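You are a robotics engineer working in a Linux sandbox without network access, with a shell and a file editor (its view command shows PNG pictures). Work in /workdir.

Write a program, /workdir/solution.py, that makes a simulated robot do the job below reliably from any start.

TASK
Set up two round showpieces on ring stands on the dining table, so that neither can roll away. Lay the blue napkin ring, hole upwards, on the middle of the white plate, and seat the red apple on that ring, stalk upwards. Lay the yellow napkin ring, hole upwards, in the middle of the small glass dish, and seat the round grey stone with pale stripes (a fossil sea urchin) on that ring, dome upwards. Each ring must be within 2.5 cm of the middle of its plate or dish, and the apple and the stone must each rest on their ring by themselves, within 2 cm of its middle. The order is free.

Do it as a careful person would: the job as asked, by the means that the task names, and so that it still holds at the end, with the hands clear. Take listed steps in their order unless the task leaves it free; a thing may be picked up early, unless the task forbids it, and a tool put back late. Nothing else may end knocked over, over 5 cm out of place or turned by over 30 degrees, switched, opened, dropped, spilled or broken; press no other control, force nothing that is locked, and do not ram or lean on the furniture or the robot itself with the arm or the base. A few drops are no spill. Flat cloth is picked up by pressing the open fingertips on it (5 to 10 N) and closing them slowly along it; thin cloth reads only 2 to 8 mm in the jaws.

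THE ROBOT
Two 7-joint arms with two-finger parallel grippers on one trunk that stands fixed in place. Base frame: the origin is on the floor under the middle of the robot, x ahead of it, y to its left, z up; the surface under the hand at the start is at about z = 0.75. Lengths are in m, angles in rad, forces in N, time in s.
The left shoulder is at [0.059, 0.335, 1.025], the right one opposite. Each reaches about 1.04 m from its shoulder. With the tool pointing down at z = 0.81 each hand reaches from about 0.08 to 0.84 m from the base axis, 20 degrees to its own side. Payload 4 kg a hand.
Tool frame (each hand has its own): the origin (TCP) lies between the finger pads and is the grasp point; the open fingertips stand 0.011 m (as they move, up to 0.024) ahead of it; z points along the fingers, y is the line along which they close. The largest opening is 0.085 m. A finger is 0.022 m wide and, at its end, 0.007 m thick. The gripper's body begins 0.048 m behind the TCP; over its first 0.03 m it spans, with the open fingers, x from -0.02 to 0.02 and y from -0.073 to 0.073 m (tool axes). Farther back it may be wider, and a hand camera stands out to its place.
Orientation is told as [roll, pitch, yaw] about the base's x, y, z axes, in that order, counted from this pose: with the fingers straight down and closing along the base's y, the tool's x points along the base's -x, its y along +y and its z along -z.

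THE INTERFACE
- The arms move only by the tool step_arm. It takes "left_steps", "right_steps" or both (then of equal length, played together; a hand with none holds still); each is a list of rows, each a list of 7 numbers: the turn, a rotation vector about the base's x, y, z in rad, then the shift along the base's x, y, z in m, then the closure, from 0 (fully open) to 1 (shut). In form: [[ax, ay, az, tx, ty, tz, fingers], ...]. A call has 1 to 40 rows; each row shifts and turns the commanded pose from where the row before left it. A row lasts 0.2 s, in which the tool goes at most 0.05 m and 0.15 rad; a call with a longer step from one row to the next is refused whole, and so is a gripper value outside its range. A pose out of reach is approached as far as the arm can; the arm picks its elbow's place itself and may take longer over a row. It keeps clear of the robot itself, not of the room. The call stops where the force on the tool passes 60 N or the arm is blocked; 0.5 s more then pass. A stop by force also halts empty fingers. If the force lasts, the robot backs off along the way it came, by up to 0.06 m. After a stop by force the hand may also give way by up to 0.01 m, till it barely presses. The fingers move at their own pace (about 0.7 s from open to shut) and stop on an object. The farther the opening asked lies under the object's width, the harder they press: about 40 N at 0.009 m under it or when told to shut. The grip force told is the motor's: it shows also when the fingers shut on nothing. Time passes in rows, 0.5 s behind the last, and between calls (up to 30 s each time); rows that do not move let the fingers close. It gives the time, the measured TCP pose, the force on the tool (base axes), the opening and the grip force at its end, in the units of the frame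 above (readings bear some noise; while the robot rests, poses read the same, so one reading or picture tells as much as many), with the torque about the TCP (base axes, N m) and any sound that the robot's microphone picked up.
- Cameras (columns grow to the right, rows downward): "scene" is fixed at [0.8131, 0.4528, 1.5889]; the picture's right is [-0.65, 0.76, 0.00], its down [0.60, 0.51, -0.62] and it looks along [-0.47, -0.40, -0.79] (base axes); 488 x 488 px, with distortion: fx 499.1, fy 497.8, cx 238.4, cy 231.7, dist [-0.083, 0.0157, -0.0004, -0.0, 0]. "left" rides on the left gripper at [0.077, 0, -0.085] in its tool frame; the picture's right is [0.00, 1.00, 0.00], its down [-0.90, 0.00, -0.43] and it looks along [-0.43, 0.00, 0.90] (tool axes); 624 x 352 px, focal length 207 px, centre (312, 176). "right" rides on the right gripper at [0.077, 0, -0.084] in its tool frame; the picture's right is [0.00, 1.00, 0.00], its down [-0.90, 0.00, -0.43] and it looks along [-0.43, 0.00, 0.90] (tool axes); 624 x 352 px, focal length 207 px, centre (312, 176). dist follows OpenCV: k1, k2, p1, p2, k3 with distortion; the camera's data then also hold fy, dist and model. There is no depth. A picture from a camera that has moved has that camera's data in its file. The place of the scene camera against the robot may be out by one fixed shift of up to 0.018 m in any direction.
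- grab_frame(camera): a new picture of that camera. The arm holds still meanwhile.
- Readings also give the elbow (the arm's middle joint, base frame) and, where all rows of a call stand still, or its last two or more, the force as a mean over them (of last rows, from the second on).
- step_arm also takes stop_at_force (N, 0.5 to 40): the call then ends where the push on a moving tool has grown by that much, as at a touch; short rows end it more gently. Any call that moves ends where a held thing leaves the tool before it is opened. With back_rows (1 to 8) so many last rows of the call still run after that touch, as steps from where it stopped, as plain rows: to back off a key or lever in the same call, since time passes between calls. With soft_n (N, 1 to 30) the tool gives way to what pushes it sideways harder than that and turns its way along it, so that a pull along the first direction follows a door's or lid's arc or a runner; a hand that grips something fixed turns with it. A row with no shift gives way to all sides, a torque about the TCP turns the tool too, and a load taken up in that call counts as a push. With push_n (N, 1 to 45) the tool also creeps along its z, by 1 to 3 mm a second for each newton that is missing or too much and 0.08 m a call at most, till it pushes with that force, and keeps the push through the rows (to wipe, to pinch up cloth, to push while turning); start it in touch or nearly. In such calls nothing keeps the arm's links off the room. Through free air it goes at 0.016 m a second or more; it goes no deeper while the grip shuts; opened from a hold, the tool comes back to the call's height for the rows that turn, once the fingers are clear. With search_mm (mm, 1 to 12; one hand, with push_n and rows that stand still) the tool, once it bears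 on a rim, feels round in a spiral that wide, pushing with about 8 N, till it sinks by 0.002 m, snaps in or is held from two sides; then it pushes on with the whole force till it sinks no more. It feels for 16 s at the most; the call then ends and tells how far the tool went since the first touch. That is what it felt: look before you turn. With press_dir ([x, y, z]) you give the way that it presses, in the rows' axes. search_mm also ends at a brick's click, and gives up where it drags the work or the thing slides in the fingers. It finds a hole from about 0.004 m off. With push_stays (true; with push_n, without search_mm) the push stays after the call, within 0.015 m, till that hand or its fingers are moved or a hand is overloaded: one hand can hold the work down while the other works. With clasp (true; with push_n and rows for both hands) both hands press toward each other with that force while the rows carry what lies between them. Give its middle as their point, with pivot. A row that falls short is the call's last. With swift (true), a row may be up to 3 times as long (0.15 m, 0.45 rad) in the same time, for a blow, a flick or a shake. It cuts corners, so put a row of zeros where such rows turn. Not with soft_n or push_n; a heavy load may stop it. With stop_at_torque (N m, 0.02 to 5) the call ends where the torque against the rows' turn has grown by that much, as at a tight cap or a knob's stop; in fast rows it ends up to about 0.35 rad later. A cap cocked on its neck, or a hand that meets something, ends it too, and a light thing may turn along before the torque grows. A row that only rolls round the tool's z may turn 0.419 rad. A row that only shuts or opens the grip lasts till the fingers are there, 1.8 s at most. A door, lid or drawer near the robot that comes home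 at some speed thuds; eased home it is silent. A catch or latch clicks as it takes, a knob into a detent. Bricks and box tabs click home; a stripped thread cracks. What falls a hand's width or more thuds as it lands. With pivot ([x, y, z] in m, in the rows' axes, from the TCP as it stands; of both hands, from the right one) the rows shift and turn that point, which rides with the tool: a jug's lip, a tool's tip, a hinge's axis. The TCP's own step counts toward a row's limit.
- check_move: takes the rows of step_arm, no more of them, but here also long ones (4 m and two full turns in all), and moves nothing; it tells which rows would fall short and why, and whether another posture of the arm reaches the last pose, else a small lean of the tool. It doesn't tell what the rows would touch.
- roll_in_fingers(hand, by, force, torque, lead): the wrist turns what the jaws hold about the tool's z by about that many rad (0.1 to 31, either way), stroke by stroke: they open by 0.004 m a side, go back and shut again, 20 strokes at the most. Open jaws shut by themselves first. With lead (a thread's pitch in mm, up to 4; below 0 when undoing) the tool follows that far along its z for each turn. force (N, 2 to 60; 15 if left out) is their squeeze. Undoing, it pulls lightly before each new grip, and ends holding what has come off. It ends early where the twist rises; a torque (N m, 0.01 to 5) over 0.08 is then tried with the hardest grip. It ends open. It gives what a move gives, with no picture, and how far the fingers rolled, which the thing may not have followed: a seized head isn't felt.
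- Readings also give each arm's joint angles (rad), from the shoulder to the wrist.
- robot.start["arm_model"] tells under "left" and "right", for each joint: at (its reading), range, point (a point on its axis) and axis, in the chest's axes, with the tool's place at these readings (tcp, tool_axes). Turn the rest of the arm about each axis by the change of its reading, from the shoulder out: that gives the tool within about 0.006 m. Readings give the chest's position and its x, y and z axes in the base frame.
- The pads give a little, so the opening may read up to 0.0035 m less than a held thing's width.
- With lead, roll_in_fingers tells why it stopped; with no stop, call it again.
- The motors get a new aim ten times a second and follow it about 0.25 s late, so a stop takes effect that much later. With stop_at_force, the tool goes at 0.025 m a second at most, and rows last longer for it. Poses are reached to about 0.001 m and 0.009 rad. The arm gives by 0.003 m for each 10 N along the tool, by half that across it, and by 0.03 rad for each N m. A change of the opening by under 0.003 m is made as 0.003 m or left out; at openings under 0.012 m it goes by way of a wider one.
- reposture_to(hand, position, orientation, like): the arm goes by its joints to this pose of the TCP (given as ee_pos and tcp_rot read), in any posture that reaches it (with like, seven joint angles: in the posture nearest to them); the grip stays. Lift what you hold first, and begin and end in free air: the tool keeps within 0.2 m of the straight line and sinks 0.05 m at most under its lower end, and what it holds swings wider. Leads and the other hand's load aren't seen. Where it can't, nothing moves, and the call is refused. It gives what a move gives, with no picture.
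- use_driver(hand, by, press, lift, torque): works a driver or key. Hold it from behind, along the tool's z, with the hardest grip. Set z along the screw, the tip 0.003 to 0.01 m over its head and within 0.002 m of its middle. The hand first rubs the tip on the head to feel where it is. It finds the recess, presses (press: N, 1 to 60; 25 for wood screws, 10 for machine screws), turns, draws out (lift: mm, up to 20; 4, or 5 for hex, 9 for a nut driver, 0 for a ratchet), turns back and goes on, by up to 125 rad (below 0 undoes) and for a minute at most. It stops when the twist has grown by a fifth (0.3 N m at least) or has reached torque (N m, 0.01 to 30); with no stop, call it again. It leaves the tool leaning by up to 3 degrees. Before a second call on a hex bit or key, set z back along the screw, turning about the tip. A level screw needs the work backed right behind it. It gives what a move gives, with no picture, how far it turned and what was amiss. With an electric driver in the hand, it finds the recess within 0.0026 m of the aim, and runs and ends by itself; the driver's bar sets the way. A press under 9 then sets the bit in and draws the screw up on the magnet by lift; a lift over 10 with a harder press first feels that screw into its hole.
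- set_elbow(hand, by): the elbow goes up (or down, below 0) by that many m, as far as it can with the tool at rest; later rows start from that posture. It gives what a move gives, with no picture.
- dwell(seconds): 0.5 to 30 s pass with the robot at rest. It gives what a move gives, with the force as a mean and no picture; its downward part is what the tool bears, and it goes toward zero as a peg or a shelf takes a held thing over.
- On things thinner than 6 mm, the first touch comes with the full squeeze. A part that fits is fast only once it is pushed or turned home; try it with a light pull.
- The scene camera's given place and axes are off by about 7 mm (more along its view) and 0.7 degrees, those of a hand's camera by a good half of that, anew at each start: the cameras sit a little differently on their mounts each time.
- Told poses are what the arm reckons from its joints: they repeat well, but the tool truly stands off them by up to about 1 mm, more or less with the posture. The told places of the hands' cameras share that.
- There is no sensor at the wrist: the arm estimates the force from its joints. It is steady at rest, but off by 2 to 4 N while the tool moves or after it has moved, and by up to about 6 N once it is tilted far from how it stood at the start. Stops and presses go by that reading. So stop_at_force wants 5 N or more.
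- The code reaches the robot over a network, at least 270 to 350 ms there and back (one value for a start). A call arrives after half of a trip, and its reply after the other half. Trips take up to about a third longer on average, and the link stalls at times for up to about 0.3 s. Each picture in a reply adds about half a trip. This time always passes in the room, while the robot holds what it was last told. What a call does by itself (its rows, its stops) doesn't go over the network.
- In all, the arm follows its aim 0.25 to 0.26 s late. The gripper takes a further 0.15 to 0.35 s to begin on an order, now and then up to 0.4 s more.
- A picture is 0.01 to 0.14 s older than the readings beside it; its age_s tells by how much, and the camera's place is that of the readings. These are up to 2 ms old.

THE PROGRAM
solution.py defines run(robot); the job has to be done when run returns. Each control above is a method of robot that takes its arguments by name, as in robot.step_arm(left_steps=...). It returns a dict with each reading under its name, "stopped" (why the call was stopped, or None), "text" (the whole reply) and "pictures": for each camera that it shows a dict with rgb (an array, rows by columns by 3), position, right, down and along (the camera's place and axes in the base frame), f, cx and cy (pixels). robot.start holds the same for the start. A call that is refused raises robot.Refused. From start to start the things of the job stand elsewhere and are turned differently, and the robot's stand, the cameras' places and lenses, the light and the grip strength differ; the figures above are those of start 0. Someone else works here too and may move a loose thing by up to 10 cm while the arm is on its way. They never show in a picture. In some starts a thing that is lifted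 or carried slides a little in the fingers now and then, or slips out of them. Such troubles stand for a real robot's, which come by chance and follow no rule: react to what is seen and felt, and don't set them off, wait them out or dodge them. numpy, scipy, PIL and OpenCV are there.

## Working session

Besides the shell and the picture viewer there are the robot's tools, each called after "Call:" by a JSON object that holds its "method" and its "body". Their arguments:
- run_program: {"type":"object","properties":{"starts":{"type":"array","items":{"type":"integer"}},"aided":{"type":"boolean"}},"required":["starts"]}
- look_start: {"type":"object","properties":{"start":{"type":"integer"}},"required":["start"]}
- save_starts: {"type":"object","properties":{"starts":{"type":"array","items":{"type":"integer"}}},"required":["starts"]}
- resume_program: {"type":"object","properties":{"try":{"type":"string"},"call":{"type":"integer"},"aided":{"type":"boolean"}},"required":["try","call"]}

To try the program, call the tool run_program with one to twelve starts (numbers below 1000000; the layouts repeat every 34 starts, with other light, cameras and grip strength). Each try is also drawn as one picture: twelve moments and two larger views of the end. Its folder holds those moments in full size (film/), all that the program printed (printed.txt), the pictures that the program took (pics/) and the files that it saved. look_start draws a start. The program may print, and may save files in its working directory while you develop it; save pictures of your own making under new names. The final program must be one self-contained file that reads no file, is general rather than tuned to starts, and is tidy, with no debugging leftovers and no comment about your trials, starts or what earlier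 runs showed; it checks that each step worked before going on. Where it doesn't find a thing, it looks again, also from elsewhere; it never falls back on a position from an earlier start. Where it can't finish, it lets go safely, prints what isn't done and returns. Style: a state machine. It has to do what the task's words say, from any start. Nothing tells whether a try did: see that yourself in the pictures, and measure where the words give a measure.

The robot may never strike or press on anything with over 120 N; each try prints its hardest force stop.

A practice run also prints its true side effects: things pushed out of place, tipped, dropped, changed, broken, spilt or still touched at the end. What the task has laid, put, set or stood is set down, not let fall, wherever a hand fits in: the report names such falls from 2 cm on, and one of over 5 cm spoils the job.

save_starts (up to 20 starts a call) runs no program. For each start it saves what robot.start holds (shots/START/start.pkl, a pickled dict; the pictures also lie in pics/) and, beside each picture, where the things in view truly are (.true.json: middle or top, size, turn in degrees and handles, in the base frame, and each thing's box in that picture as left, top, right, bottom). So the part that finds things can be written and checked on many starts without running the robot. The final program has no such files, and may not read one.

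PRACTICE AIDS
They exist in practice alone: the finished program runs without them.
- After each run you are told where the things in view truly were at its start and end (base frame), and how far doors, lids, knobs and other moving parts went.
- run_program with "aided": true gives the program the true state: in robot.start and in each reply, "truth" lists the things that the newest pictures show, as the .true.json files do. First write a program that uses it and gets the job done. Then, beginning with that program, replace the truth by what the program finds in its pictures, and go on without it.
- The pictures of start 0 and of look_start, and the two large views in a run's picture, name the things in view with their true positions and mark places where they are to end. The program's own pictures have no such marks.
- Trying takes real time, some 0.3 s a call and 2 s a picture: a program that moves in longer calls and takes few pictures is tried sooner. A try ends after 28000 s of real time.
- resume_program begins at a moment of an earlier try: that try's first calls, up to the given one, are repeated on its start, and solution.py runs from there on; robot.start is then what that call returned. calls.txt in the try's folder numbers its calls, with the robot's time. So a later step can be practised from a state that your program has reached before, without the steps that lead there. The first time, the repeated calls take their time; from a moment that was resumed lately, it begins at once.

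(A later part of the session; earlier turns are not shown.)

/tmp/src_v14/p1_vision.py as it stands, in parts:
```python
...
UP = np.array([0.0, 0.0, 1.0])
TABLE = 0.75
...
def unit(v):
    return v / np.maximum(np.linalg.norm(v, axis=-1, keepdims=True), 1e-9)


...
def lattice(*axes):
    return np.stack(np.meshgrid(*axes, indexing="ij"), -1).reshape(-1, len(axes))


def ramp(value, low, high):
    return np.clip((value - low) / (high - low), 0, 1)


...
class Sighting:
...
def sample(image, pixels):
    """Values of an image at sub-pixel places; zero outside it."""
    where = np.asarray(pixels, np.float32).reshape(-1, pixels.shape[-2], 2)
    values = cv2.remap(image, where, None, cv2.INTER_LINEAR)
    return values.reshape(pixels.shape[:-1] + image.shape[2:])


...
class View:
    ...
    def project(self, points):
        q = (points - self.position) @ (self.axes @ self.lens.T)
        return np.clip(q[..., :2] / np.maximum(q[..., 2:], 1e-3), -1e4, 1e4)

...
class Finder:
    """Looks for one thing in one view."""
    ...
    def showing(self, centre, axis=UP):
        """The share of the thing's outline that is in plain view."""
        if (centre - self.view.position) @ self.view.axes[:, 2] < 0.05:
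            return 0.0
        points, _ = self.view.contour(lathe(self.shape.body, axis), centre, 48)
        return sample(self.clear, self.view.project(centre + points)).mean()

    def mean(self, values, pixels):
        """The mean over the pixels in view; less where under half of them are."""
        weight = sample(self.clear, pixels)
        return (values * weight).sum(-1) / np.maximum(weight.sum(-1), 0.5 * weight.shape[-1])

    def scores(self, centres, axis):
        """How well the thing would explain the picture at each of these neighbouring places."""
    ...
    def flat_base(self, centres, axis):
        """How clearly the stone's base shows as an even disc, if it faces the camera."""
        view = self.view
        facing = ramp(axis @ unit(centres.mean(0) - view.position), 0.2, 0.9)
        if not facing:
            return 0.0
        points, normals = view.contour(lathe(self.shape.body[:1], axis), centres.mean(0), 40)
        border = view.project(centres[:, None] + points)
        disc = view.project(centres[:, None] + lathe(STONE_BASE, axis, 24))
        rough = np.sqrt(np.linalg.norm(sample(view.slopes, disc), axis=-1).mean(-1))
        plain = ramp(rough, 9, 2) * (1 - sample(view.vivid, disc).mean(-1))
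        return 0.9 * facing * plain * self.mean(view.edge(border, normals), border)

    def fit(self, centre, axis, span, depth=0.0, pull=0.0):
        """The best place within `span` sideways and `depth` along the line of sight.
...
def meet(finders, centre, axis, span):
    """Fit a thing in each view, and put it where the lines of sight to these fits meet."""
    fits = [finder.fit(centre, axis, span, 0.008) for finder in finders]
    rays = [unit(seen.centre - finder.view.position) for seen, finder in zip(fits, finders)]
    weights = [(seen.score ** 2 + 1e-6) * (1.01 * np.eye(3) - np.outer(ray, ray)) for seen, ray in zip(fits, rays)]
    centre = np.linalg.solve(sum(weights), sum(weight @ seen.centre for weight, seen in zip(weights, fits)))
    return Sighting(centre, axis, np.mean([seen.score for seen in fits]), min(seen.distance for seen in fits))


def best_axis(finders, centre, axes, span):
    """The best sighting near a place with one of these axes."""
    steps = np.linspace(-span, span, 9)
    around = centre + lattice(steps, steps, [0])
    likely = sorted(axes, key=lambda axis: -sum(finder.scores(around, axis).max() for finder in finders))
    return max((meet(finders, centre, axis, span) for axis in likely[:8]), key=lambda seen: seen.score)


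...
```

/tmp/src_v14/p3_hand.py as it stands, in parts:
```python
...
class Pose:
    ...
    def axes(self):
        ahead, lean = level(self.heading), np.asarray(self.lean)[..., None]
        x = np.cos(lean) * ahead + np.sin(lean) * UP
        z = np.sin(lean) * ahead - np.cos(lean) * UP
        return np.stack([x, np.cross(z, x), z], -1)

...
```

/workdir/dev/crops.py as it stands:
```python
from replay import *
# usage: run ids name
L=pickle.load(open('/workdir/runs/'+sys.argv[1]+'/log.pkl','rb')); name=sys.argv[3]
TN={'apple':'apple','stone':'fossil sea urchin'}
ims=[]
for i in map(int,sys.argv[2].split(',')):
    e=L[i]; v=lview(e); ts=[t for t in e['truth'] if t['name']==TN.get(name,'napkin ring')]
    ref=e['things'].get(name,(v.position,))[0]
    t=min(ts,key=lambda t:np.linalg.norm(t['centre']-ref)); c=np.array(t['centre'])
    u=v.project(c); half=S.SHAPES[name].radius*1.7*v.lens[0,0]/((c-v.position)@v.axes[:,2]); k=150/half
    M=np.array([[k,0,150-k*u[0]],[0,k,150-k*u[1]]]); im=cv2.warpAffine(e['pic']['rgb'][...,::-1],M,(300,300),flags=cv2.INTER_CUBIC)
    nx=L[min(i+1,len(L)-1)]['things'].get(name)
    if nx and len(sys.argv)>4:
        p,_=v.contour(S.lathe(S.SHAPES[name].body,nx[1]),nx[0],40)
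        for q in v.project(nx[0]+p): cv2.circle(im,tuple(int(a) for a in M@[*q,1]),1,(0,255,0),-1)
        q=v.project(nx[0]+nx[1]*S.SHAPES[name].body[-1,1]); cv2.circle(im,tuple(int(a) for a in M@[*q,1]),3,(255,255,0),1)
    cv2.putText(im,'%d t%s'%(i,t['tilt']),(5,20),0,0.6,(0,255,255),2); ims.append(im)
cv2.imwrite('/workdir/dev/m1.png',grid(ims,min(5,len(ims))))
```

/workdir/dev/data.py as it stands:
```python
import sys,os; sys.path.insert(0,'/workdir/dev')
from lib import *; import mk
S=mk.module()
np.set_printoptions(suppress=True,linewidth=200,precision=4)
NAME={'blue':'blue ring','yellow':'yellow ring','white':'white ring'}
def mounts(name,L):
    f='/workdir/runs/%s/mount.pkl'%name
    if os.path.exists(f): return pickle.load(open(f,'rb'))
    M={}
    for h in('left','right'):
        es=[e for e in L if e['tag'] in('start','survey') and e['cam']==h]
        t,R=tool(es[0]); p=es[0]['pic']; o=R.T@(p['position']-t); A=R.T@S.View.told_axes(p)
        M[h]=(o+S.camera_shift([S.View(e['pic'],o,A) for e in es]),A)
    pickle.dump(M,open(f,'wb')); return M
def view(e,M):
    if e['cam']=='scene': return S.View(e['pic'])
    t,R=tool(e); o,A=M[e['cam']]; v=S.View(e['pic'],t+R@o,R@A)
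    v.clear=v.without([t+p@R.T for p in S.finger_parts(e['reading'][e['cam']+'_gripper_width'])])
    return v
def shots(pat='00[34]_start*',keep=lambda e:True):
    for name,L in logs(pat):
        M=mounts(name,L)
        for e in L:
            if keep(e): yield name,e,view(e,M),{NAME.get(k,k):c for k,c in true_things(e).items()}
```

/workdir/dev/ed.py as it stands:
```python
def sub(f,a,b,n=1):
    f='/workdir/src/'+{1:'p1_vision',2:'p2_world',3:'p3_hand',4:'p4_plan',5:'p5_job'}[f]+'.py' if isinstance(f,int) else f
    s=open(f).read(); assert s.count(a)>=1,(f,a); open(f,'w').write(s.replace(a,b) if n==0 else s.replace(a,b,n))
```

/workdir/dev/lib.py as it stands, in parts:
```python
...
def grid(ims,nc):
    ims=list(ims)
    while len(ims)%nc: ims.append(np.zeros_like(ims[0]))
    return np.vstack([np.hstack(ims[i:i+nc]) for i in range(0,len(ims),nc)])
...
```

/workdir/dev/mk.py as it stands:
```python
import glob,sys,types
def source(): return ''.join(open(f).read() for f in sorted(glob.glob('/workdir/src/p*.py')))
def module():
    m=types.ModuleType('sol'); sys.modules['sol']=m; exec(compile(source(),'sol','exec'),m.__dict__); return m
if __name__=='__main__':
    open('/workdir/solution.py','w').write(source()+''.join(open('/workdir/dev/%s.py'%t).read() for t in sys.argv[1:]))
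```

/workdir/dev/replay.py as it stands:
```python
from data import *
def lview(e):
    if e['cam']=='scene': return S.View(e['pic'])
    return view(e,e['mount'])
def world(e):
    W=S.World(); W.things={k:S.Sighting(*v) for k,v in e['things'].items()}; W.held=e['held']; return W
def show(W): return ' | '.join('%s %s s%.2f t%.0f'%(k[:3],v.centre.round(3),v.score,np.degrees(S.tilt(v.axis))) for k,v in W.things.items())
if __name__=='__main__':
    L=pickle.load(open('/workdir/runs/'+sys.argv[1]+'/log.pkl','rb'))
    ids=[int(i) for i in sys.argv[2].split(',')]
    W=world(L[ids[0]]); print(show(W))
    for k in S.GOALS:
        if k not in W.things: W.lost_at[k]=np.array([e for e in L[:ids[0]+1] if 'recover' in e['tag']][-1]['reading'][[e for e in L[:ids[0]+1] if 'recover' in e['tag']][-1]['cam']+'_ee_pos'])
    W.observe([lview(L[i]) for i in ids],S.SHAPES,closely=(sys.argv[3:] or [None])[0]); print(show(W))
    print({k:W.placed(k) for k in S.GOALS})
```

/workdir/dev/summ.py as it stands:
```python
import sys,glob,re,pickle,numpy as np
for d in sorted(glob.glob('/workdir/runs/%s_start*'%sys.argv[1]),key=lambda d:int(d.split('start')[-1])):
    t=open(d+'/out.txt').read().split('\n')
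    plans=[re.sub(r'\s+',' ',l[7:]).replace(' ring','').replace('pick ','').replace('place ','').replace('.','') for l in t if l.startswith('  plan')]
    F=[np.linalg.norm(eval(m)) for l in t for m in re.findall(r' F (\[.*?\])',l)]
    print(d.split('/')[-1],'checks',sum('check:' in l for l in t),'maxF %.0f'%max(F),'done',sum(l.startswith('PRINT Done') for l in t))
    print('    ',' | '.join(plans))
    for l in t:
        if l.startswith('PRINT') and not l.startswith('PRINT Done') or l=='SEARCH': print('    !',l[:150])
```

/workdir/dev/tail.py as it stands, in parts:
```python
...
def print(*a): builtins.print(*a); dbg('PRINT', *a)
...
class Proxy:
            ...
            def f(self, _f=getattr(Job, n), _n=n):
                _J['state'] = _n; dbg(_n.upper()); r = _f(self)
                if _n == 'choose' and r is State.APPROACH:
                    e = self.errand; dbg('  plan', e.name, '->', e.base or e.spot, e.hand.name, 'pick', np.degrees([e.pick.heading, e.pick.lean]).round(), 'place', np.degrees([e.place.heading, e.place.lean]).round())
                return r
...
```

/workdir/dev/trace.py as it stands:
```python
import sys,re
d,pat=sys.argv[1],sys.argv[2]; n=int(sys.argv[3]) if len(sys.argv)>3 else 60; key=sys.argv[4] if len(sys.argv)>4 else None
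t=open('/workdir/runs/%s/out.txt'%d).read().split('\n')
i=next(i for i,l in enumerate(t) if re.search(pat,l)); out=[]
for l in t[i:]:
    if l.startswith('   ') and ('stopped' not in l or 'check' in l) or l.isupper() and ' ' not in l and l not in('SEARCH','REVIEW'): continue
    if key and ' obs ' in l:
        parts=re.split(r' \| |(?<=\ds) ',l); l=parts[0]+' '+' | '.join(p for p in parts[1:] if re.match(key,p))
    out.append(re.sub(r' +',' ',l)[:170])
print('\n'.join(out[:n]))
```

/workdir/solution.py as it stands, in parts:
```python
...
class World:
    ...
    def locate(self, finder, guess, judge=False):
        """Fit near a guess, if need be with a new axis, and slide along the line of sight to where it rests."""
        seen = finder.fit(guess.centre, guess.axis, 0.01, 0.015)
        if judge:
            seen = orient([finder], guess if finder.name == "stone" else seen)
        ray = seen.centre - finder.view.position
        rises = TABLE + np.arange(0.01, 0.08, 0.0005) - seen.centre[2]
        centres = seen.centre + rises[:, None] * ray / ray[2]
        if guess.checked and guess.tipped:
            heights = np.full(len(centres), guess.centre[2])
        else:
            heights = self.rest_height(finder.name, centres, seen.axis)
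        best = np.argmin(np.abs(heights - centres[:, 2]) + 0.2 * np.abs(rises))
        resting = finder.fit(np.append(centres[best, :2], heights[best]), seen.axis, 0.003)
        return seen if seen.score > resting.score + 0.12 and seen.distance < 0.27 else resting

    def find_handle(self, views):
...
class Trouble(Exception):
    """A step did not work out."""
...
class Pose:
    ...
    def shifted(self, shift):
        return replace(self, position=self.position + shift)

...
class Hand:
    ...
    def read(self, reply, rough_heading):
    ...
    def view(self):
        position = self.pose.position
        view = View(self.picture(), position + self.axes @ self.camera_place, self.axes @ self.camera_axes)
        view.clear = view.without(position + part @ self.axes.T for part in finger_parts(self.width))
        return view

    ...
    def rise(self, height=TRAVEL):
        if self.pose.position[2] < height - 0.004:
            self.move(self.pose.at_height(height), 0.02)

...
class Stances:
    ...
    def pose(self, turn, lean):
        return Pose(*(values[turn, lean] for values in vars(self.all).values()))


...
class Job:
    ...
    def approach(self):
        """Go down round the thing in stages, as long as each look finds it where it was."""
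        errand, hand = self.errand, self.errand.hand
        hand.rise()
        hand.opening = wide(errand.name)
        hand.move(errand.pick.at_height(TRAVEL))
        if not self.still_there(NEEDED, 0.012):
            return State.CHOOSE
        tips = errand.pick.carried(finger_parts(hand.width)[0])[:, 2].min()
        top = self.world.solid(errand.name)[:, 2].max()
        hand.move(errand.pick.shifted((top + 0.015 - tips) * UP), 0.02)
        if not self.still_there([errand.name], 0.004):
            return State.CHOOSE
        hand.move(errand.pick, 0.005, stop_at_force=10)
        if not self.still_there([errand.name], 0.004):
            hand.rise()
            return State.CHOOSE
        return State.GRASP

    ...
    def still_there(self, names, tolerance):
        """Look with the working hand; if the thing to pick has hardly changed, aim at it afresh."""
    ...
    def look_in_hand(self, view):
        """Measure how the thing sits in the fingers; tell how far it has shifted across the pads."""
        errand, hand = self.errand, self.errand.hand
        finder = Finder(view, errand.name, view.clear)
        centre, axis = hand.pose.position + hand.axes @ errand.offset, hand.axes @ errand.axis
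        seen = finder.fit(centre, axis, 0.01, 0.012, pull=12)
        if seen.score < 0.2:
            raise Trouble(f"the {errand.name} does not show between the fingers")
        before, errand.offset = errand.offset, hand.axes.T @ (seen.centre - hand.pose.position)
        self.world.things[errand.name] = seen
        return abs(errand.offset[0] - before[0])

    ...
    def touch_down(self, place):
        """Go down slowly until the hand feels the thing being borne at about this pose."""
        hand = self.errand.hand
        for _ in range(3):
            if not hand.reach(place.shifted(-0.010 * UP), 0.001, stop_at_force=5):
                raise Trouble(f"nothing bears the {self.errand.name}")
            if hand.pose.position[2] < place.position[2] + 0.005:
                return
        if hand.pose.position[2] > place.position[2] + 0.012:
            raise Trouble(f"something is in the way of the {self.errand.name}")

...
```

```bash
cd /workdir; cat > /tmp/e2.py <<'EOF'
import sys; sys.path.insert(0,'/workdir/dev')
from ed import sub
sub(1,'''        rough = np.sqrt(np.linalg.norm(sample(view.slopes, disc), axis=-1).mean(-1))
        plain = ramp(rough, 9, 2) * (1 - sample(view.vivid, disc).mean(-1))
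        return 0.9 * facing''','''        spread = np.linalg.norm(sample(view.tones, disc).std(-2), axis=-1)
        plain = ramp(spread, 11, 3) * (1 - sample(view.vivid, disc).mean(-1))
        return 1.3 * facing''')
sub(1,'''    return Sighting(centre, axis, np.mean([seen.score for seen in fits]), min(seen.distance for seen in fits))''',
'''    score = np.mean([finder.scores(centre + square(0.002, 5), axis).max() for finder in finders])
    return Sighting(centre, axis, score, min(seen.distance for seen in fits))''')
sub(1,'def ramp(','''def square(span, count):
    steps = np.linspace(-span, span, count)
    return lattice(steps, steps, [0])


def ramp(''')
sub(1,'''    steps = np.linspace(-span, span, 9)
    around = centre + lattice(steps, steps, [0])
''','''    around = centre + square(span, 9)
''')
sub(2,'''        return seen if seen.score > resting.score + 0.12 and seen.distance < 0.27 else resting
''','''        propped = seen.score > resting.score + 0.12 and seen.distance < 0.27 and seen.centre[2] > TABLE + 0.01
        return seen if propped else resting
''')
sub(5,'''        if not self.still_there([errand.name], 0.004):
            hand.rise()
''','''        if errand.base and not self.still_there([errand.name], 0.004):
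            hand.rise()
''')
sub(5,'''        finder = Finder(view, errand.name, view.clear)
        centre, axis = hand.pose.position + hand.axes @ errand.offset, hand.axes @ errand.axis
        seen = finder.fit(centre, axis, 0.01, 0.012, pull=12)
        if seen.score < 0.2:
            raise Trouble(f"the {errand.name} does not show between the fingers")
''','''        seen = Sighting(hand.pose.position + hand.axes @ errand.offset, hand.axes @ errand.axis)
        if errand.base:     # for a thing that is only set aside, the reckoned place is good enough
            seen = Finder(view, errand.name, view.clear).fit(seen.centre, seen.axis, 0.01, 0.012, pull=12)
            if seen.score < 0.2:
                raise Trouble(f"the {errand.name} does not show between the fingers")
''')
sub(5,'place.shifted(-0.010 * UP)','place.shifted(-0.016 * UP)')
EOF
python3 /tmp/e2.py && python3 dev/mk.py tail hookdrop && python3 -c "import ast;ast.parse(open('solution.py').read())"; grep -n "patch" src/p1_vision.py; grep -n "grab_frame\|step_arm" runs/014_start13/calls.txt | sed -n '1,3p'; grep -n "FORCED DROP stone" -A3 runs/014_start13/out.txt | cut -c1-120 | head -12; awk '$0~/ 2[3-7][0-9]\./' runs/014_start13/calls.txt | head -40
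```

```text
340:        """Likely places: rims of pale things, patches of a strong colour, the hub of the stone's stripes.
342:        A stone that fell may hide its stripes, and is sought as a round patch of edges near that place.
358:        def patch(layer):
372:                response += patch(strength / (strength + 10))
375:            response = patch(view.from_above(self.colour, height))
1:1 6.2 s step_arm
2:2 6.6 s grab_frame
3:3 13.2 s step_arm
188:PRINT FORCED DROP stone [0.703 0.055 0.82 ]
189-   224.7 l n6 [0.6996 0.0747 0.8208] err [0.2 0.8 0.9] F [-0.1, -1.8, 1.3] w 0.048 0.0 
190-PRINT CARRY: nothing is left between the fingers
191-RECOVER
--
210:PRINT FORCED DROP stone [0.69  0.112 0.82 ]
211-   244.3 l n8 [0.6899 0.13   0.8206] err [0.8 0.1 1. ] F [-1.7, -1.6, 0.3] w 0.0484 0.0 
212-PRINT CARRY: nothing is left between the fingers
213-RECOVER
143 230.2 s check_move
144 231.8 s step_arm
145 232.1 s grab_frame
146 235.0 s step_arm
147 235.3 s grab_frame
148 237.9 s step_arm
149 238.2 s grab_frame
150 239.9 s step_arm
151 240.2 s grab_frame
152 241.8 s step_arm
153 244.3 s step_arm
154 245.7 s step_arm
155 247.0 s step_arm
156 248.4 s step_arm
157 248.7 s grab_frame
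158 254.1 s check_move
159 255.9 s step_arm
160 256.2 s grab_frame
161 256.7 s check_move
162 257.0 s check_move
163 259.2 s step_arm
164 259.5 s grab_frame
165 260.1 s check_move
166 262.7 s step_arm
167 263.0 s grab_frame
168 263.5 s check_move
169 265.9 s step_arm
170 266.3 s grab_frame
```

Call:
{"method": "run_program", "body": {"starts": [13,17,18,19], "aided": true}}

```text
start 13: the program ran to its end; ended at 476 s after 293 calls; force stops 0; side effects: none; picture: runs/015_start13/film.png
truly, at the start (base frame, m): napkin ring middle [0.5, -0.3, 0.763], turned 90.0 degrees; table plate top [0.505, -0.01, 0.755], turned 90.0 degrees; apple middle [0.69, 0.13, 0.787], turned 90.0 degrees; napkin ring middle [0.538, 0.323, 0.763], turned 117.0 degrees; table dish top [0.69, 0.13, 0.754], turned 90.0 degrees; fossil sea urchin middle [0.72, -0.02, 0.763], turned 90.0 degrees; glass dish middle [0.69, 0.13, 0.766], turned 90.0 degrees; dinner plate middle [0.505, -0.01, 0.761], turned 90.0 degrees; chequered mug middle [0.606, -0.177, 0.8], turned -70.0 degrees; napkin ring middle [0.65, -0.35, 0.763], turned 90.0 degrees
truly, at the end (base frame, m): napkin ring middle [0.506, -0.008, 0.768], turned 126.0 degrees; table plate top [0.505, -0.01, 0.755], turned 90.0 degrees; apple middle [0.504, -0.008, 0.814], turned 29.0 degrees; napkin ring middle [0.69, 0.129, 0.767], turned 4.0 degrees; table dish top [0.691, 0.128, 0.754], turned 90.0 degrees; fossil sea urchin middle [0.692, 0.127, 0.793], turned 97.0 degrees; chequered mug middle [0.606, -0.177, 0.8], turned -70.0 degrees; napkin ring middle [0.65, -0.35, 0.763], turned 90.0 degrees; glass dish middle [0.691, 0.128, 0.766], turned 90.0 degrees; dinner plate middle [0.505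, -0.01, 0.761], turned 90.0 degrees
CARRY: nothing is left between the fingers
CARRY: nothing is left between the fingers
CARRY: nothing is left between the fingers
CARRY: nothing is left between the fingers
Done: the blue ring stands on the plate.
Done: the apple stands on the blue ring.
Done: the yellow ring stands on the dish.
Done: the stone stands on the yellow ring.

start 17: the program ran to its end; ended at 447 s after 232 calls; force stops 0; side effects: none; picture: runs/015_start17/film.png
truly, at the start (base frame, m): napkin ring middle [0.45, -0.3, 0.763], turned 90.0 degrees; table plate top [0.455, -0.01, 0.755], turned 90.0 degrees; apple middle [0.64, 0.13, 0.787], turned 90.0 degrees; napkin ring middle [0.471, 0.349, 0.763], turned -5.0 degrees; table dish top [0.64, 0.13, 0.754], turned 90.0 degrees; fossil sea urchin middle [0.67, -0.02, 0.763], turned 90.0 degrees; chequered mug middle [0.556, -0.177, 0.8], turned -70.0 degrees; glass dish middle [0.64, 0.13, 0.766], turned 90.0 degrees; napkin ring middle [0.6, -0.35, 0.763], turned 90.0 degrees; dinner plate middle [0.455, -0.01, 0.761], turned 90.0 degrees
truly, at the end (base frame, m): napkin ring middle [0.455, -0.011, 0.768], turned 124.0 degrees; table plate top [0.455, -0.01, 0.755], turned 90.0 degrees; apple middle [0.455, -0.008, 0.814], turned 32.0 degrees; napkin ring middle [0.639, 0.134, 0.767], turned -131.0 degrees; table dish top [0.638, 0.136, 0.754], turned 88.0 degrees; fossil sea urchin middle [0.639, 0.136, 0.793], turned -147.0 degrees; chequered mug middle [0.556, -0.177, 0.8], turned -70.0 degrees; napkin ring middle [0.6, -0.35, 0.763], turned 90.0 degrees; glass dish middle [0.638, 0.136, 0.766], turned 88.0 degrees; dinner plate middle [0.455, -0.01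, 0.761], turned 90.0 degrees
CARRY: nothing is left between the fingers
CARRY: nothing is left between the fingers
Done: the blue ring stands on the plate.
Done: the apple stands on the blue ring.
Done: the yellow ring stands on the dish.
Done: the stone stands on the yellow ring.

start 18: the program ran to its end; ended at 1792 s after 827 calls; force stops 0; side effects: urchin fossil tipped; napkin ring was let fall 4 cm into its place; picture: runs/015_start18/film.png
truly, at the start (base frame, m): napkin ring middle [0.45, -0.3, 0.763], turned 90.0 degrees; table plate top [0.455, -0.01, 0.755], turned 90.0 degrees; apple middle [0.64, 0.13, 0.787], turned 90.0 degrees; napkin ring middle [0.399, 0.248, 0.763], turned 123.0 degrees; table dish top [0.64, 0.13, 0.754], turned 90.0 degrees; fossil sea urchin middle [0.67, -0.02, 0.763], turned 90.0 degrees; chequered mug middle [0.556, -0.177, 0.8], turned -70.0 degrees; glass dish middle [0.64, 0.13, 0.766], turned 90.0 degrees; napkin ring middle [0.6, -0.35, 0.763], turned 90.0 degrees; dinner plate middle [0.455, -0.01, 0.761], turned 90.0 degrees
truly, at the end (base frame, m): napkin ring middle [0.455, -0.011, 0.768], turned 107.0 degrees; table plate top [0.455, -0.01, 0.755], turned 90.0 degrees; apple middle [0.454, -0.012, 0.814], turned -99.0 degrees; napkin ring middle [0.66, 0.131, 0.779], turned 129.0 degrees; table dish top [0.64, 0.13, 0.754], turned 91.0 degrees; fossil sea urchin middle [0.63, 0.138, 0.767], turned 175.0 degrees; chequered mug middle [0.556, -0.177, 0.8], turned -70.0 degrees; napkin ring middle [0.6, -0.35, 0.763], turned 90.0 degrees; glass dish middle [0.64, 0.13, 0.766], turned 91.0 degrees; dinner plate middle [0.455, -0.01, 0.761], turned 90.0 degrees
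CARRY: nothing is left between the fingers
CARRY: nothing is left between the fingers
CARRY: nothing is left between the fingers
CARRY: nothing is left between the fingers
CARRY: nothing is left between the fingers
Done: the blue ring stands on the plate.
Done: the apple stands on the blue ring.
Not done: the yellow ring does not stand as it should on the dish.
Not done: the stone does not stand as it should on the yellow ring.

start 19: the program ran to its end; ended at 356 s after 224 calls; force stops 0; side effects: none; picture: runs/015_start19/film.png
truly, at the start (base frame, m): napkin ring middle [0.45, -0.25, 0.763], turned 90.0 degrees; table plate top [0.455, 0.04, 0.755], turned 90.0 degrees; apple middle [0.64, 0.18, 0.787], turned 90.0 degrees; napkin ring middle [0.531, 0.352, 0.763], turned 148.0 degrees; table dish top [0.64, 0.18, 0.754], turned 90.0 degrees; fossil sea urchin middle [0.67, 0.03, 0.763], turned 90.0 degrees; chequered mug middle [0.556, -0.127, 0.8], turned -70.0 degrees; napkin ring middle [0.6, -0.3, 0.763], turned 90.0 degrees; glass dish middle [0.64, 0.18, 0.766], turned 90.0 degrees; dinner plate middle [0.455, 0.04, 0.761], turned 90.0 degrees
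truly, at the end (base frame, m): napkin ring middle [0.456, 0.039, 0.768], turned 151.0 degrees; table plate top [0.455, 0.04, 0.755], turned 90.0 degrees; apple middle [0.456, 0.041, 0.813], turned -58.0 degrees; napkin ring middle [0.641, 0.18, 0.767], turned 132.0 degrees; table dish top [0.64, 0.18, 0.754], turned 90.0 degrees; fossil sea urchin middle [0.642, 0.181, 0.793], turned 101.0 degrees; napkin ring middle [0.6, -0.3, 0.763], turned 90.0 degrees; chequered mug middle [0.556, -0.127, 0.8], turned -70.0 degrees; glass dish middle [0.64, 0.18, 0.766], turned 90.0 degrees; dinner plate middle [0.455, 0.04, 0.761], turned 90.0 degrees
CARRY: nothing is left between the fingers
CARRY: nothing is left between the fingers
Done: the blue ring stands on the plate.
Done: the apple stands on the blue ring.
Done: the yellow ring stands on the dish.
Done: the stone stands on the yellow ring.
```

```bash
cd /workdir; python3 dev/summ.py 015 | cut -c1-500 | awk '/start18/{f=1} /start19/{f=0} {if(!f || n++<32) print}' | grep -v "nothing is left"; python3 dev/trace.py 015_start18 'FORCED DROP stone' 60 'stone|yellow'
```

```text
015_start13 checks 1 maxF 7 done 4
     blue -> plate right [ 5 10] [36 10] | apple -> blue left [-30 0] [-38 0] | apple -> [05 022 075] left [ 2 10] [-15 10] | blue -> plate right [48 0] [36 0] | blue -> plate right [24 -5] [36 -5] | apple -> blue left [-3 10] [-38 10] | yellow -> dish left [-1 0] [-18 0] | stone -> yellow left [-28 15] [-18 15] | stone -> yellow left [-2 15] [-18 15] | yellow -> [066 026 075] left [67 10] [-7 10] | stone -> [058 022 075] left [-93 20] [-12 55] | yellow -> dish left [-7 0] [-18 0] | stone -> [05
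    ! PRINT FORCED DROP apple [0.537 0.013 0.835]
    ! PRINT FORCED DROP stone [0.705 0.054 0.822]
    ! PRINT FORCED DROP stone [0.695 0.109 0.822]
    ! PRINT  #65 inspected n4 6.9s stone:[0.688 0.098 0.775] s0.56 t98 e[1 0 1]/98 [-0.19 -0.97 -0.14]
    ! PRINT  #89 inspected n5 8.0s stone:[0.585 0.226 0.774] s0.70 t58 e[ 1 -1  2]/64 [ 0.83 -0.17  0.52]
    ! PRINT reposture left [1.073, 0.393, 1.271, 1.908, -0.637, 0.744, 0.49] [0.188, 0.211, 0.065, 1.876, 0.072, 0.621, -0.182] None
015_start17 checks 0 maxF 6 done 4
     blue -> plate right [ 6 10] [40 10] | apple -> blue left [16 -5] [-41 -5] | yellow -> dish left [2 0] [-19 0] | stone -> yellow left [-30 15] [-20 15] | stone -> yellow left [-85 -5] [-19 -5] | yellow -> [062 026 075] left [78 25] [-8 25] | stone -> [054 022 075] left [-106 25] [-37 55] | yellow -> dish left [-7 0] [-19 0] | stone -> [054 022 075] left [-63 55] [ -1 -35] | stone -> yellow left [-1 15] [-19 15]
    ! PRINT FORCED DROP stone [0.65  0.074 0.822]
    ! PRINT FORCED DROP stone [0.645 0.114 0.82 ]
    ! SEARCH
    ! PRINT  #46 inspected n5 9.2s stone:[0.632 0.106 0.771] s0.45 t124 e[-1 -1  1]/126 [-0.13 -0.81 -0.57]
    ! PRINT  #70 inspected n5 9.1s stone:[0.562 0.198 0.766] s0.77 t137 e[0 0 1]/138 [-0.34  0.59 -0.73]
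015_start18 checks 59 maxF 5 done 2
     blue -> plate right [ 5 10] [39 10] | apple -> blue left [-44 5] [-41 5] | apple -> [05 022 075] left [-11 10] [-15 10] | blue -> plate right [39 5] [39 5] | apple -> blue left [-15 10] [-43 10] | apple -> [05 022 075] left [-74 10] [-15 10] | apple -> [ 042 -026 075] right [69 55] [-12 -35] | blue -> plate right [50 -5] [39 -5] | apple -> [ 042 -026 075] right [-72 55] [-12 -35] | apple -> [ 042 -026 075] right [-35 40] [-12 -35] | apple -> blue right [12 10] [39 10] | yellow -> dish left 
    ! PRINT FORCED DROP apple [0.501 0.024 0.836]
    ! PRINT FORCED DROP apple [0.448 0.    0.836]
    ! PRINT  #36 inspected n4 0.1s apple:[0.432 0.039 0.795] s0.78 t103 e[-3 -2  3]/83 [-0.29 -0.93 -0.22]
    ! PRINT reposture right [1.045, 0.37, 1.213, 1.902, -0.579, 0.728, 0.426] [0.044, 0.222, -0.11, 1.864, 0.147, 0.635, -0.246] None
    ! PRINT  #53 inspected n4 0.1s apple:[ 0.422 -0.261  0.784] s0.77 t177 e[-1 -1  2]/176 [-0.02  0.04 -1.  ]
    ! PRINT reposture right [-0.77, 0.867, -1.696, 1.845, -1.881, -1.299, 1.976] [0.065, 0.215, -0.079, 1.873, 0.117, 0.623, -0.216] None
    ! PRINT  #63 inspected n4 0.1s apple:[ 0.417 -0.253  0.786] s0.67 t103 e[1 0 1]/92 [-0.94  0.24 -0.23]
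    ! PRINT reposture right [-0.785, 0.712, -1.536, 1.843, -2.019, -1.114, 2.073] [0.068, 0.215, -0.082, 1.874, 0.14, 0.621, -0.241] None
    ! PRINT reposture left [2.307, -0.443, 1.871, 1.908, 0.817, 0.806, -0.82] [0.382, 0.213, 0.298, 1.885, -0.028, 0.616, -0.089] None
    ! PRINT FORCED DROP stone [0.645 0.093 0.822]
    ! PRINT FORCED DROP stone [0.643 0.112 0.821]
    ! PRINT  #98 inspected n5 8.5s stone:[0.634 0.106 0.776] s0.64 t86 e[ 0 -2  0]/85 [-0.13  0.99  0.07]
    ! SEARCH
    ! PRINT  #113 inspected n5 9.4s stone:GONE None
    ! SEARCH
    ! PRINT  #121 inspected n5 9.8s stone:GONE None
    ! SEARCH
    ! PRINT  #129 inspected n5 10.1s stone:GONE None
    ! SEARCH
    ! PRINT reposture left [1.0, 0.333, 1.131, 1.899, -0.504, 0.703, 0.365] [0.375, 0.213, 0.29, 1.883, -0.024, 0.62, -0.093] None
    ! PRINT  #137 inspected n5 9.5s stone:GONE None
    ! SEARCH
    ! PRINT  #145 inspected n5 10.2s stone:GONE None
    ! SEARCH
    ! PRINT  #153 inspected n5 9.7s stone:GONE None
015_start19 checks 2 maxF 5 done 4
     blue -> plate right [12 10] [44 10] | apple -> blue left [-39 5] [-37 5] | apple -> [046 026 075] left [-11 10] [-11 10] | blue -> plate right [ 44 -10] [ 43 -10] | apple -> blue left [-10 10] [-36 10] | apple -> [046 026 075] left [-93 55] [-11 -35] | blue -> plate left [-87 10] [-37 10] | apple -> blue left [14 10] [-37 10] | yellow -> dish left [2 0] [-15 0] | stone -> yellow left [-27 15] [-15 15]
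    ! PRINT FORCED DROP apple [0.472 0.053 0.838]
    ! PRINT FORCED DROP apple [0.458 0.122 0.835]
    ! PRINT  #41 inspected n4 0.4s apple:[0.452 0.078 0.792] s0.74 t90 e[0 3 1]/80 [0. 1. 0.]
    ! PRINT  #58 inspected n4 0.1s apple:[0.463 0.263 0.785] s0.78 t0 e[1 1 3]/176 [0. 0. 1.]
PRINT FORCED DROP stone [0.645 0.093 0.822]
PRINT CARRY: nothing is left between the fingers
 #88 obs 0.4s stone:[ 0.682 -0.052 0.764] s0.75 t0 e[-1 -2 0]/0 | yellow:[0.64 0.129 0.767] s0.86 t0 e[-1 -1 0]/0
 plan stone -> yellow ring left pick [-56. 15.] place [-20. 15.]
 #89 obs 1.2s stone:[ 0.683 -0.051 0.764] s0.81 t0 e[ 0 -1 0]/0
 #90 obs 0.0s stone:[ 0.683 -0.051 0.764] s0.80 t0 e[ 0 -1 0]/0
 #91 obs 0.0s stone:[ 0.683 -0.051 0.764] s0.79 t0 e[ 0 -1 0]/0
 #92 in hand [-1.3 0.3 12.5] stone:[ 0.683 -0.05 0.764] s0.71 t0 e[ 0 0 -1]/0
PRINT FORCED DROP stone [0.643 0.112 0.821]
PRINT CARRY: nothing is left between the fingers
 #93 obs 6.6s stone:[0.632 0.107 0.776] s0.69 t83 e[-2 -1 0]/85 | yellow:[0.638 0.142 0.769] s0.85 t0 e[ 0 -1 2]/0
PRINT #98 inspected n5 8.5s stone:[0.634 0.106 0.776] s0.64 t86 e[ 0 -2 0]/85 [-0.13 0.99 0.07]
 plan yellow ring -> [0.54 0.22 0.75] left pick [-78. -20.] place [-14. -20.]
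 #99 obs 0.1s stone:[0.633 0.107 0.776] s0.71 t86 e[-1 -1 0]/85 | yellow:[0.637 0.141 0.769] s0.86 t0 e[-1 -2 2]/0
 #100 obs 0.0s yellow:[0.637 0.14 0.768] s0.80 t0 e[-1 -3 1]/0
 #101 in hand [ 0.2 -0.1 15.6] yellow:[0.637 0.14 0.768] s0.00 t0 e[ 0 -3 1]/0
 536.5 l n4 [0.6383 0.135 0.8362] err [-0.1 0.2 -0.2] F [0.1, -1.0, -1.6] w 0.0333 0.1 stopped in row 4 (left hand): the held thing left the tool; the commanded pose is n
PRINT CARRY: nothing is left between the fingers
 #102 obs 6.8s stone:[0.643 0.106 0.776] s0.26 t86 e[ 13 -32 9]/173 | yellow:[0.659 0.131 0.778] s0.80 t70 e[-1 0 -1]/67
 plan stone -> [0.66 0.26 0.75] left pick [ 75. -10.] place [-7. 55.]
 #103 obs 7.0s stone:GONE | yellow:[0.661 0.13 0.778] s0.89 t70 e[ 1 -1 -1]/67
SEARCH
 #106 obs 20.0s 
 #108 obs 13.7s stone:[0.636 0.137 0.772] s0.56 t109 e[ 6 -1 5]/173
PRINT #113 inspected n5 9.4s stone:GONE None
SEARCH
 #116 obs 20.5s stone:[0.619 0.143 0.779] s0.52 t131 e[-11 5 12]/173
PRINT #121 inspected n5 9.8s stone:GONE None
SEARCH
 #124 obs 20.5s stone:[0.63 0.127 0.771] s0.52 t120 e[ 0 -11 4]/173
PRINT #129 inspected n5 10.1s stone:GONE None
SEARCH
PRINT reposture left [1.0, 0.333, 1.131, 1.899, -0.504, 0.703, 0.365] [0.375, 0.213, 0.29, 1.883, -0.024, 0.62, -0.093] None
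 #132 obs 20.6s stone:[0.63 0.128 0.771] s0.54 t116 e[ 0 -10 4]/173
PRINT #137 inspected n5 9.5s stone:GONE None
SEARCH
 #140 obs 20.6s stone:[0.619 0.143 0.778] s0.52 t131 e[-11 5 11]/173
PRINT #145 inspected n5 10.2s stone:GONE None
SEARCH
 #148 obs 20.5s stone:[0.63 0.128 0.771] s0.53 t116 e[ 0 -10 4]/173
PRINT #153 inspected n5 9.7s stone:GONE None
SEARCH
PRINT reposture left [0.988, 0.328, 1.121, 1.902, -0.511, 0.698, 0.377] [0.374, 0.215, 0.288, 1.88, -0.028, 0.623, -0.082] None
 #156 obs 21.0s stone:[0.63 0.128 0.771] s0.53 t116 e[ 0 -10 4]/173
PRINT #161 inspected n5 10.2s stone:GONE None
SEARCH
 #164 obs 21.3s stone:[0.619 0.143 0.778] s0.52 t131 e[-11 5 11]/173
PRINT #169 inspected n5 9.5s stone:GONE None
SEARCH
 #172 obs 18.2s stone:[0.629 0.127 0.771] s0.53 t116 e[ -1 -11 4]/173
PRINT #177 inspected n5 6.8s stone:GONE None
SEARCH
PRINT reposture left [1.002, 0.332, 1.134, 1.908, -0.517, 0.696, 0.379] [0.372, 0.215, 0.288, 1.878, -0.028, 0.627, -0.086] None
 #180 obs 15.0s 
 #182 obs 9.8s stone:[0.635 0.137 0.772] s0.56 t109 e[ 5 -1 5]/173
PRINT #187 inspected n5 6.9s stone:GONE None
SEARCH
 #190 obs 14.4s stone:[0.63 0.127 0.771] s0.52 t120 e[ 0 -11 4]/173
PRINT #195 inspected n5 7.3s stone:GONE None
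SEARCH
```

```bash
cd /workdir; python3 dev/trace.py 015_start19 '#41 inspected' 32 'apple'; cd dev; python3 crops.py 015_start19 38,39,40,41,42,43,48,55,56,57,58,59,60,61,65 apple 1
```

```text
PRINT #41 inspected n4 0.4s apple:[0.452 0.078 0.792] s0.74 t90 e[0 3 1]/80 [0. 1. 0.]
 plan apple -> [0.46 0.26 0.75] left pick [-93. 55.] place [-11. -35.]
 #42 obs 0.1s apple:[0.452 0.08 0.792] s0.75 t90 e[0 5 1]/80
 #43 obs 0.0s apple:[0.452 0.08 0.792] s0.74 t90 e[0 5 1]/80
 #44 in hand [ 1. -0. 6.2] apple:[0.452 0.08 0.792] s0.00 t90 e[1 5 1]/80
 #45 in hand [ 1. -0. 6.2] apple:[0.46 0.26 0.825] s0.00 t3 e[ 2 -1 5]/170
 #45 obs 0.4s 
 210.9 l n26 [0.4626 0.2599 0.7962] err [-0.1 0.4 23. ] F [-0.5, 0.9, -0.7] w 0.0735 20.3 stopped in row 7 (left hand): the force on the tool changed by as much as was as
 212.6 l n23 [0.4631 0.2598 0.7958] err [ 0.4 0.3 22.6] F [0.0, 0.4, 0.8] w 0.0735 20.7 stopped in row 4 (left hand): the force on the tool changed by as much as was aske
 214.5 l n23 [0.4626 0.2595 0.7952] err [-0.1 0. 22. ] F [0.4, 2.4, -1.2] w 0.0735 20.7 stopped in row 5 (left hand): the force on the tool changed by as much as was aske
 #46 in hand [ 1. -0. 6.2] apple:[0.46 0.26 0.79] s0.00 t3 e[ 1 -1 5]/174
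 #46 obs 0.5s 
 #47 obs 0.5s apple:[0.463 0.261 0.784] s0.83 t176 e[ 1 -1 2]/176
 plan blue ring -> plate left pick [-87. 10.] place [-37. 10.]
 #48 obs 0.4s 
 #49 obs 0.0s 
 #50 obs 0.0s 
 #51 in hand [-2.4 0. 18.2] blue:[0.456 0.014 0.765] s0.74 t0 e[ 1 2 -3]/0
 #52 in hand [-2. -0.3 18.2] blue:[0.458 0.038 0.783] s0.72 t0 e[-1 1 -3]/0
 #52 obs 0.4s 
 243.0 l n26 [0.454 0.0411 0.7836] err [ 0. -0.2 13.1] F [0.2, 0.0, 3.4] w 0.0456 20.4 stopped in row 16 (left hand): the force on the tool changed by as much as was aske
 #53 in hand [-2.4 0. 18.2] blue:[0.455 0.041 0.765] s0.76 t1 e[-1 2 -3]/0
 #53 obs 0.4s 
 #54 obs 0.6s 
PRINT #58 inspected n4 0.1s apple:[0.463 0.263 0.785] s0.78 t0 e[1 1 3]/176 [0. 0. 1.]
 plan apple -> blue ring left pick [14. 10.] place [-37. 10.]
 #59 obs 0.2s apple:[0.461 0.263 0.782] s0.84 t0 e[-1 1 0]/176
 #60 obs 0.0s apple:[0.461 0.262 0.782] s0.83 t0 e[-1 0 0]/176
 #61 obs 0.0s apple:[0.462 0.261 0.782] s0.75 t0 e[ 0 -1 0]/176
 #62 in hand [2.8 0.4 3.6] apple:[0.464 0.262 0.786] s0.79 t0 e[2 0 4]/176
 #63 in hand [0.8 0.6 4.6] apple:[0.454 0.041 0.827] s0.79 t1 e[ 0 -1 3]/176
 #63 obs 0.4s 
```

View /workdir/dev/m1.png

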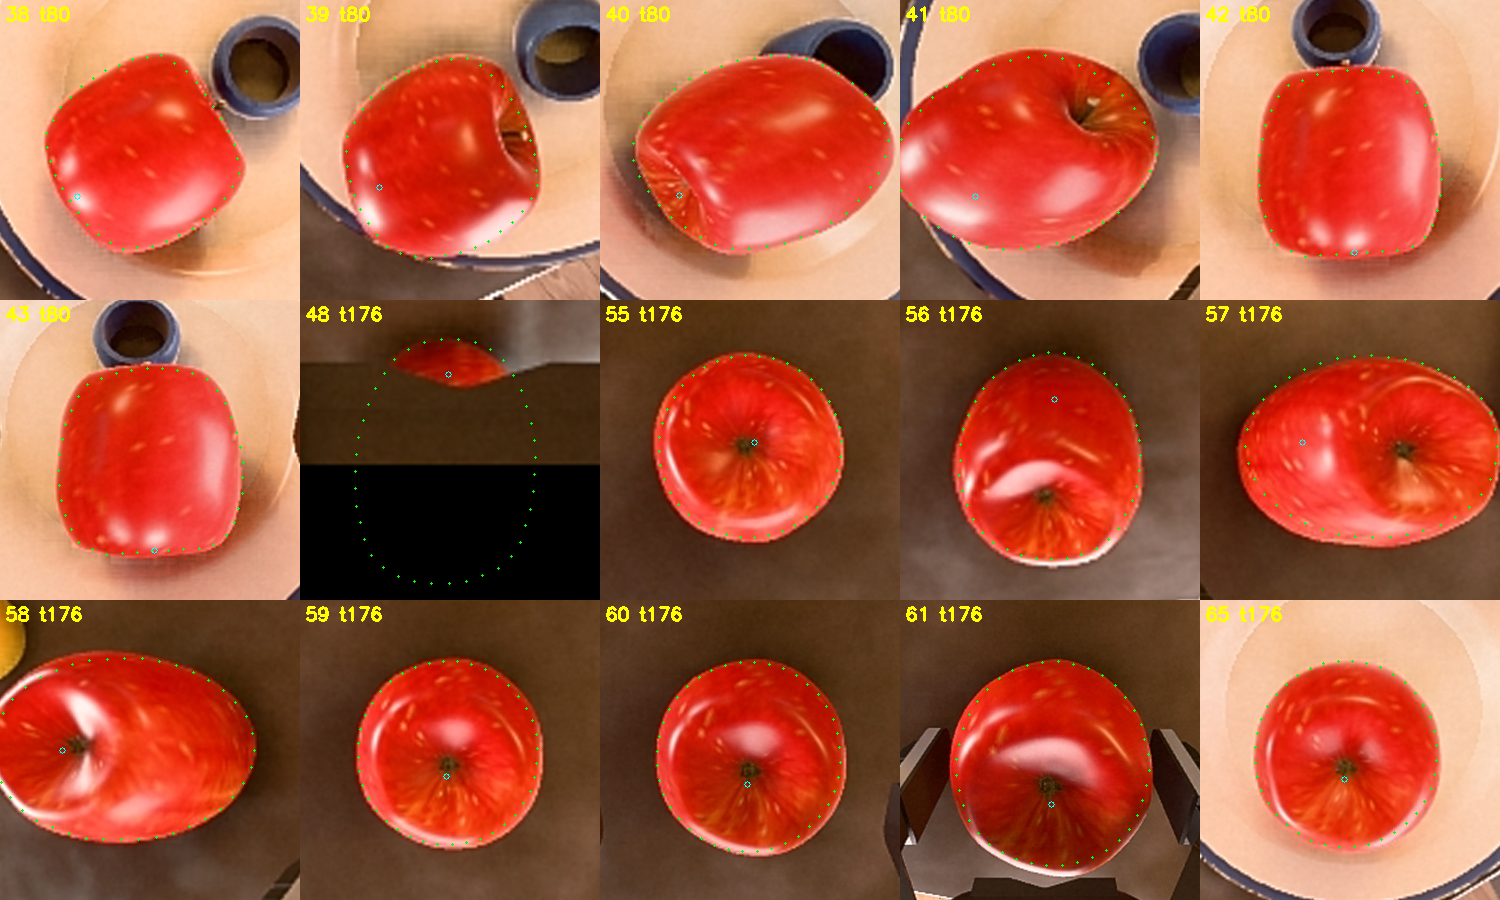

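```bash
cd /workdir/dev; cat > t_pole.py <<'EOF'
from replay import *
import glob
out=[]
for d in sorted(glob.glob('/workdir/runs/0*_start*')):
    name=d.split('/')[-1]
    if int(name[:3])<9 or not os.path.exists(d+'/log.pkl'): continue
    L=pickle.load(open(d+'/log.pkl','rb'))
    for i,e in enumerate(L):
        if e['cam']=='scene' or 'mount' not in e or not e['truth'] or 'survey' in e['tag']: continue
        t=[t for t in e['truth'] if t['name']=='apple']
        if not t or 12<t[0]['tilt']<168: continue
        c=np.array(t[0]['centre']); p=e['pic']['position']; f=S.unit(p-c); dist=np.linalg.norm(p-c)
        if dist>0.33 or f[2]<np.cos(0.75): continue
        v=lview(e); F=S.Finder(v,'apple',v.clear)
        if F.showing(c)<0.7: continue
        out.append(dict(name=name,i=i,tag=e['tag'],e={k:e[k] for k in('pic','reading','cam','mount')},c=c,up=t[0]['tilt']<90,ang=np.degrees(np.arccos(f[2])),dist=dist))
pickle.dump(out,open('/tmp/pole.pkl','wb'))
print(len(out),sum(o['up'] for o in out)); from collections import Counter; print(Counter(o['name'] for o in out if not o['up']))
EOF
python3 t_pole.py; cat > t_pole2.py <<'EOF'
from replay import *
P=pickle.load(open('/tmp/pole.pkl','rb')); rng=np.random.default_rng(1)
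ims=[]
for up in(True,False):
    Q=[o for o in P if o['up']==up]
    for k in np.linspace(0,len(Q)-1,30).astype(int):
        o=Q[k]; v=lview(o['e']); c=o['c']+[0,0,0.022]; u=v.project(c); half=0.022*v.lens[0,0]/((c-v.position)@v.axes[:,2]); s=70/half
        im=cv2.warpAffine(o['e']['pic']['rgb'][...,::-1],np.array([[s,0,70-s*u[0]],[0,s,70-s*u[1]]]),(140,140),flags=cv2.INTER_CUBIC)
        cv2.putText(im,'%s a%.0f d%.0f'%(o['name'][9:],o['ang'],100*o['dist']),(2,12),0,0.4,(255,255,0),1); ims.append(im)
cv2.imwrite('m1.png',grid(ims,10))
EOF
python3 t_pole2.py
```

```text
633 448
Counter({'012_start10': 159, '015_start19': 12, '015_start18': 8, '012_start14': 6})
```

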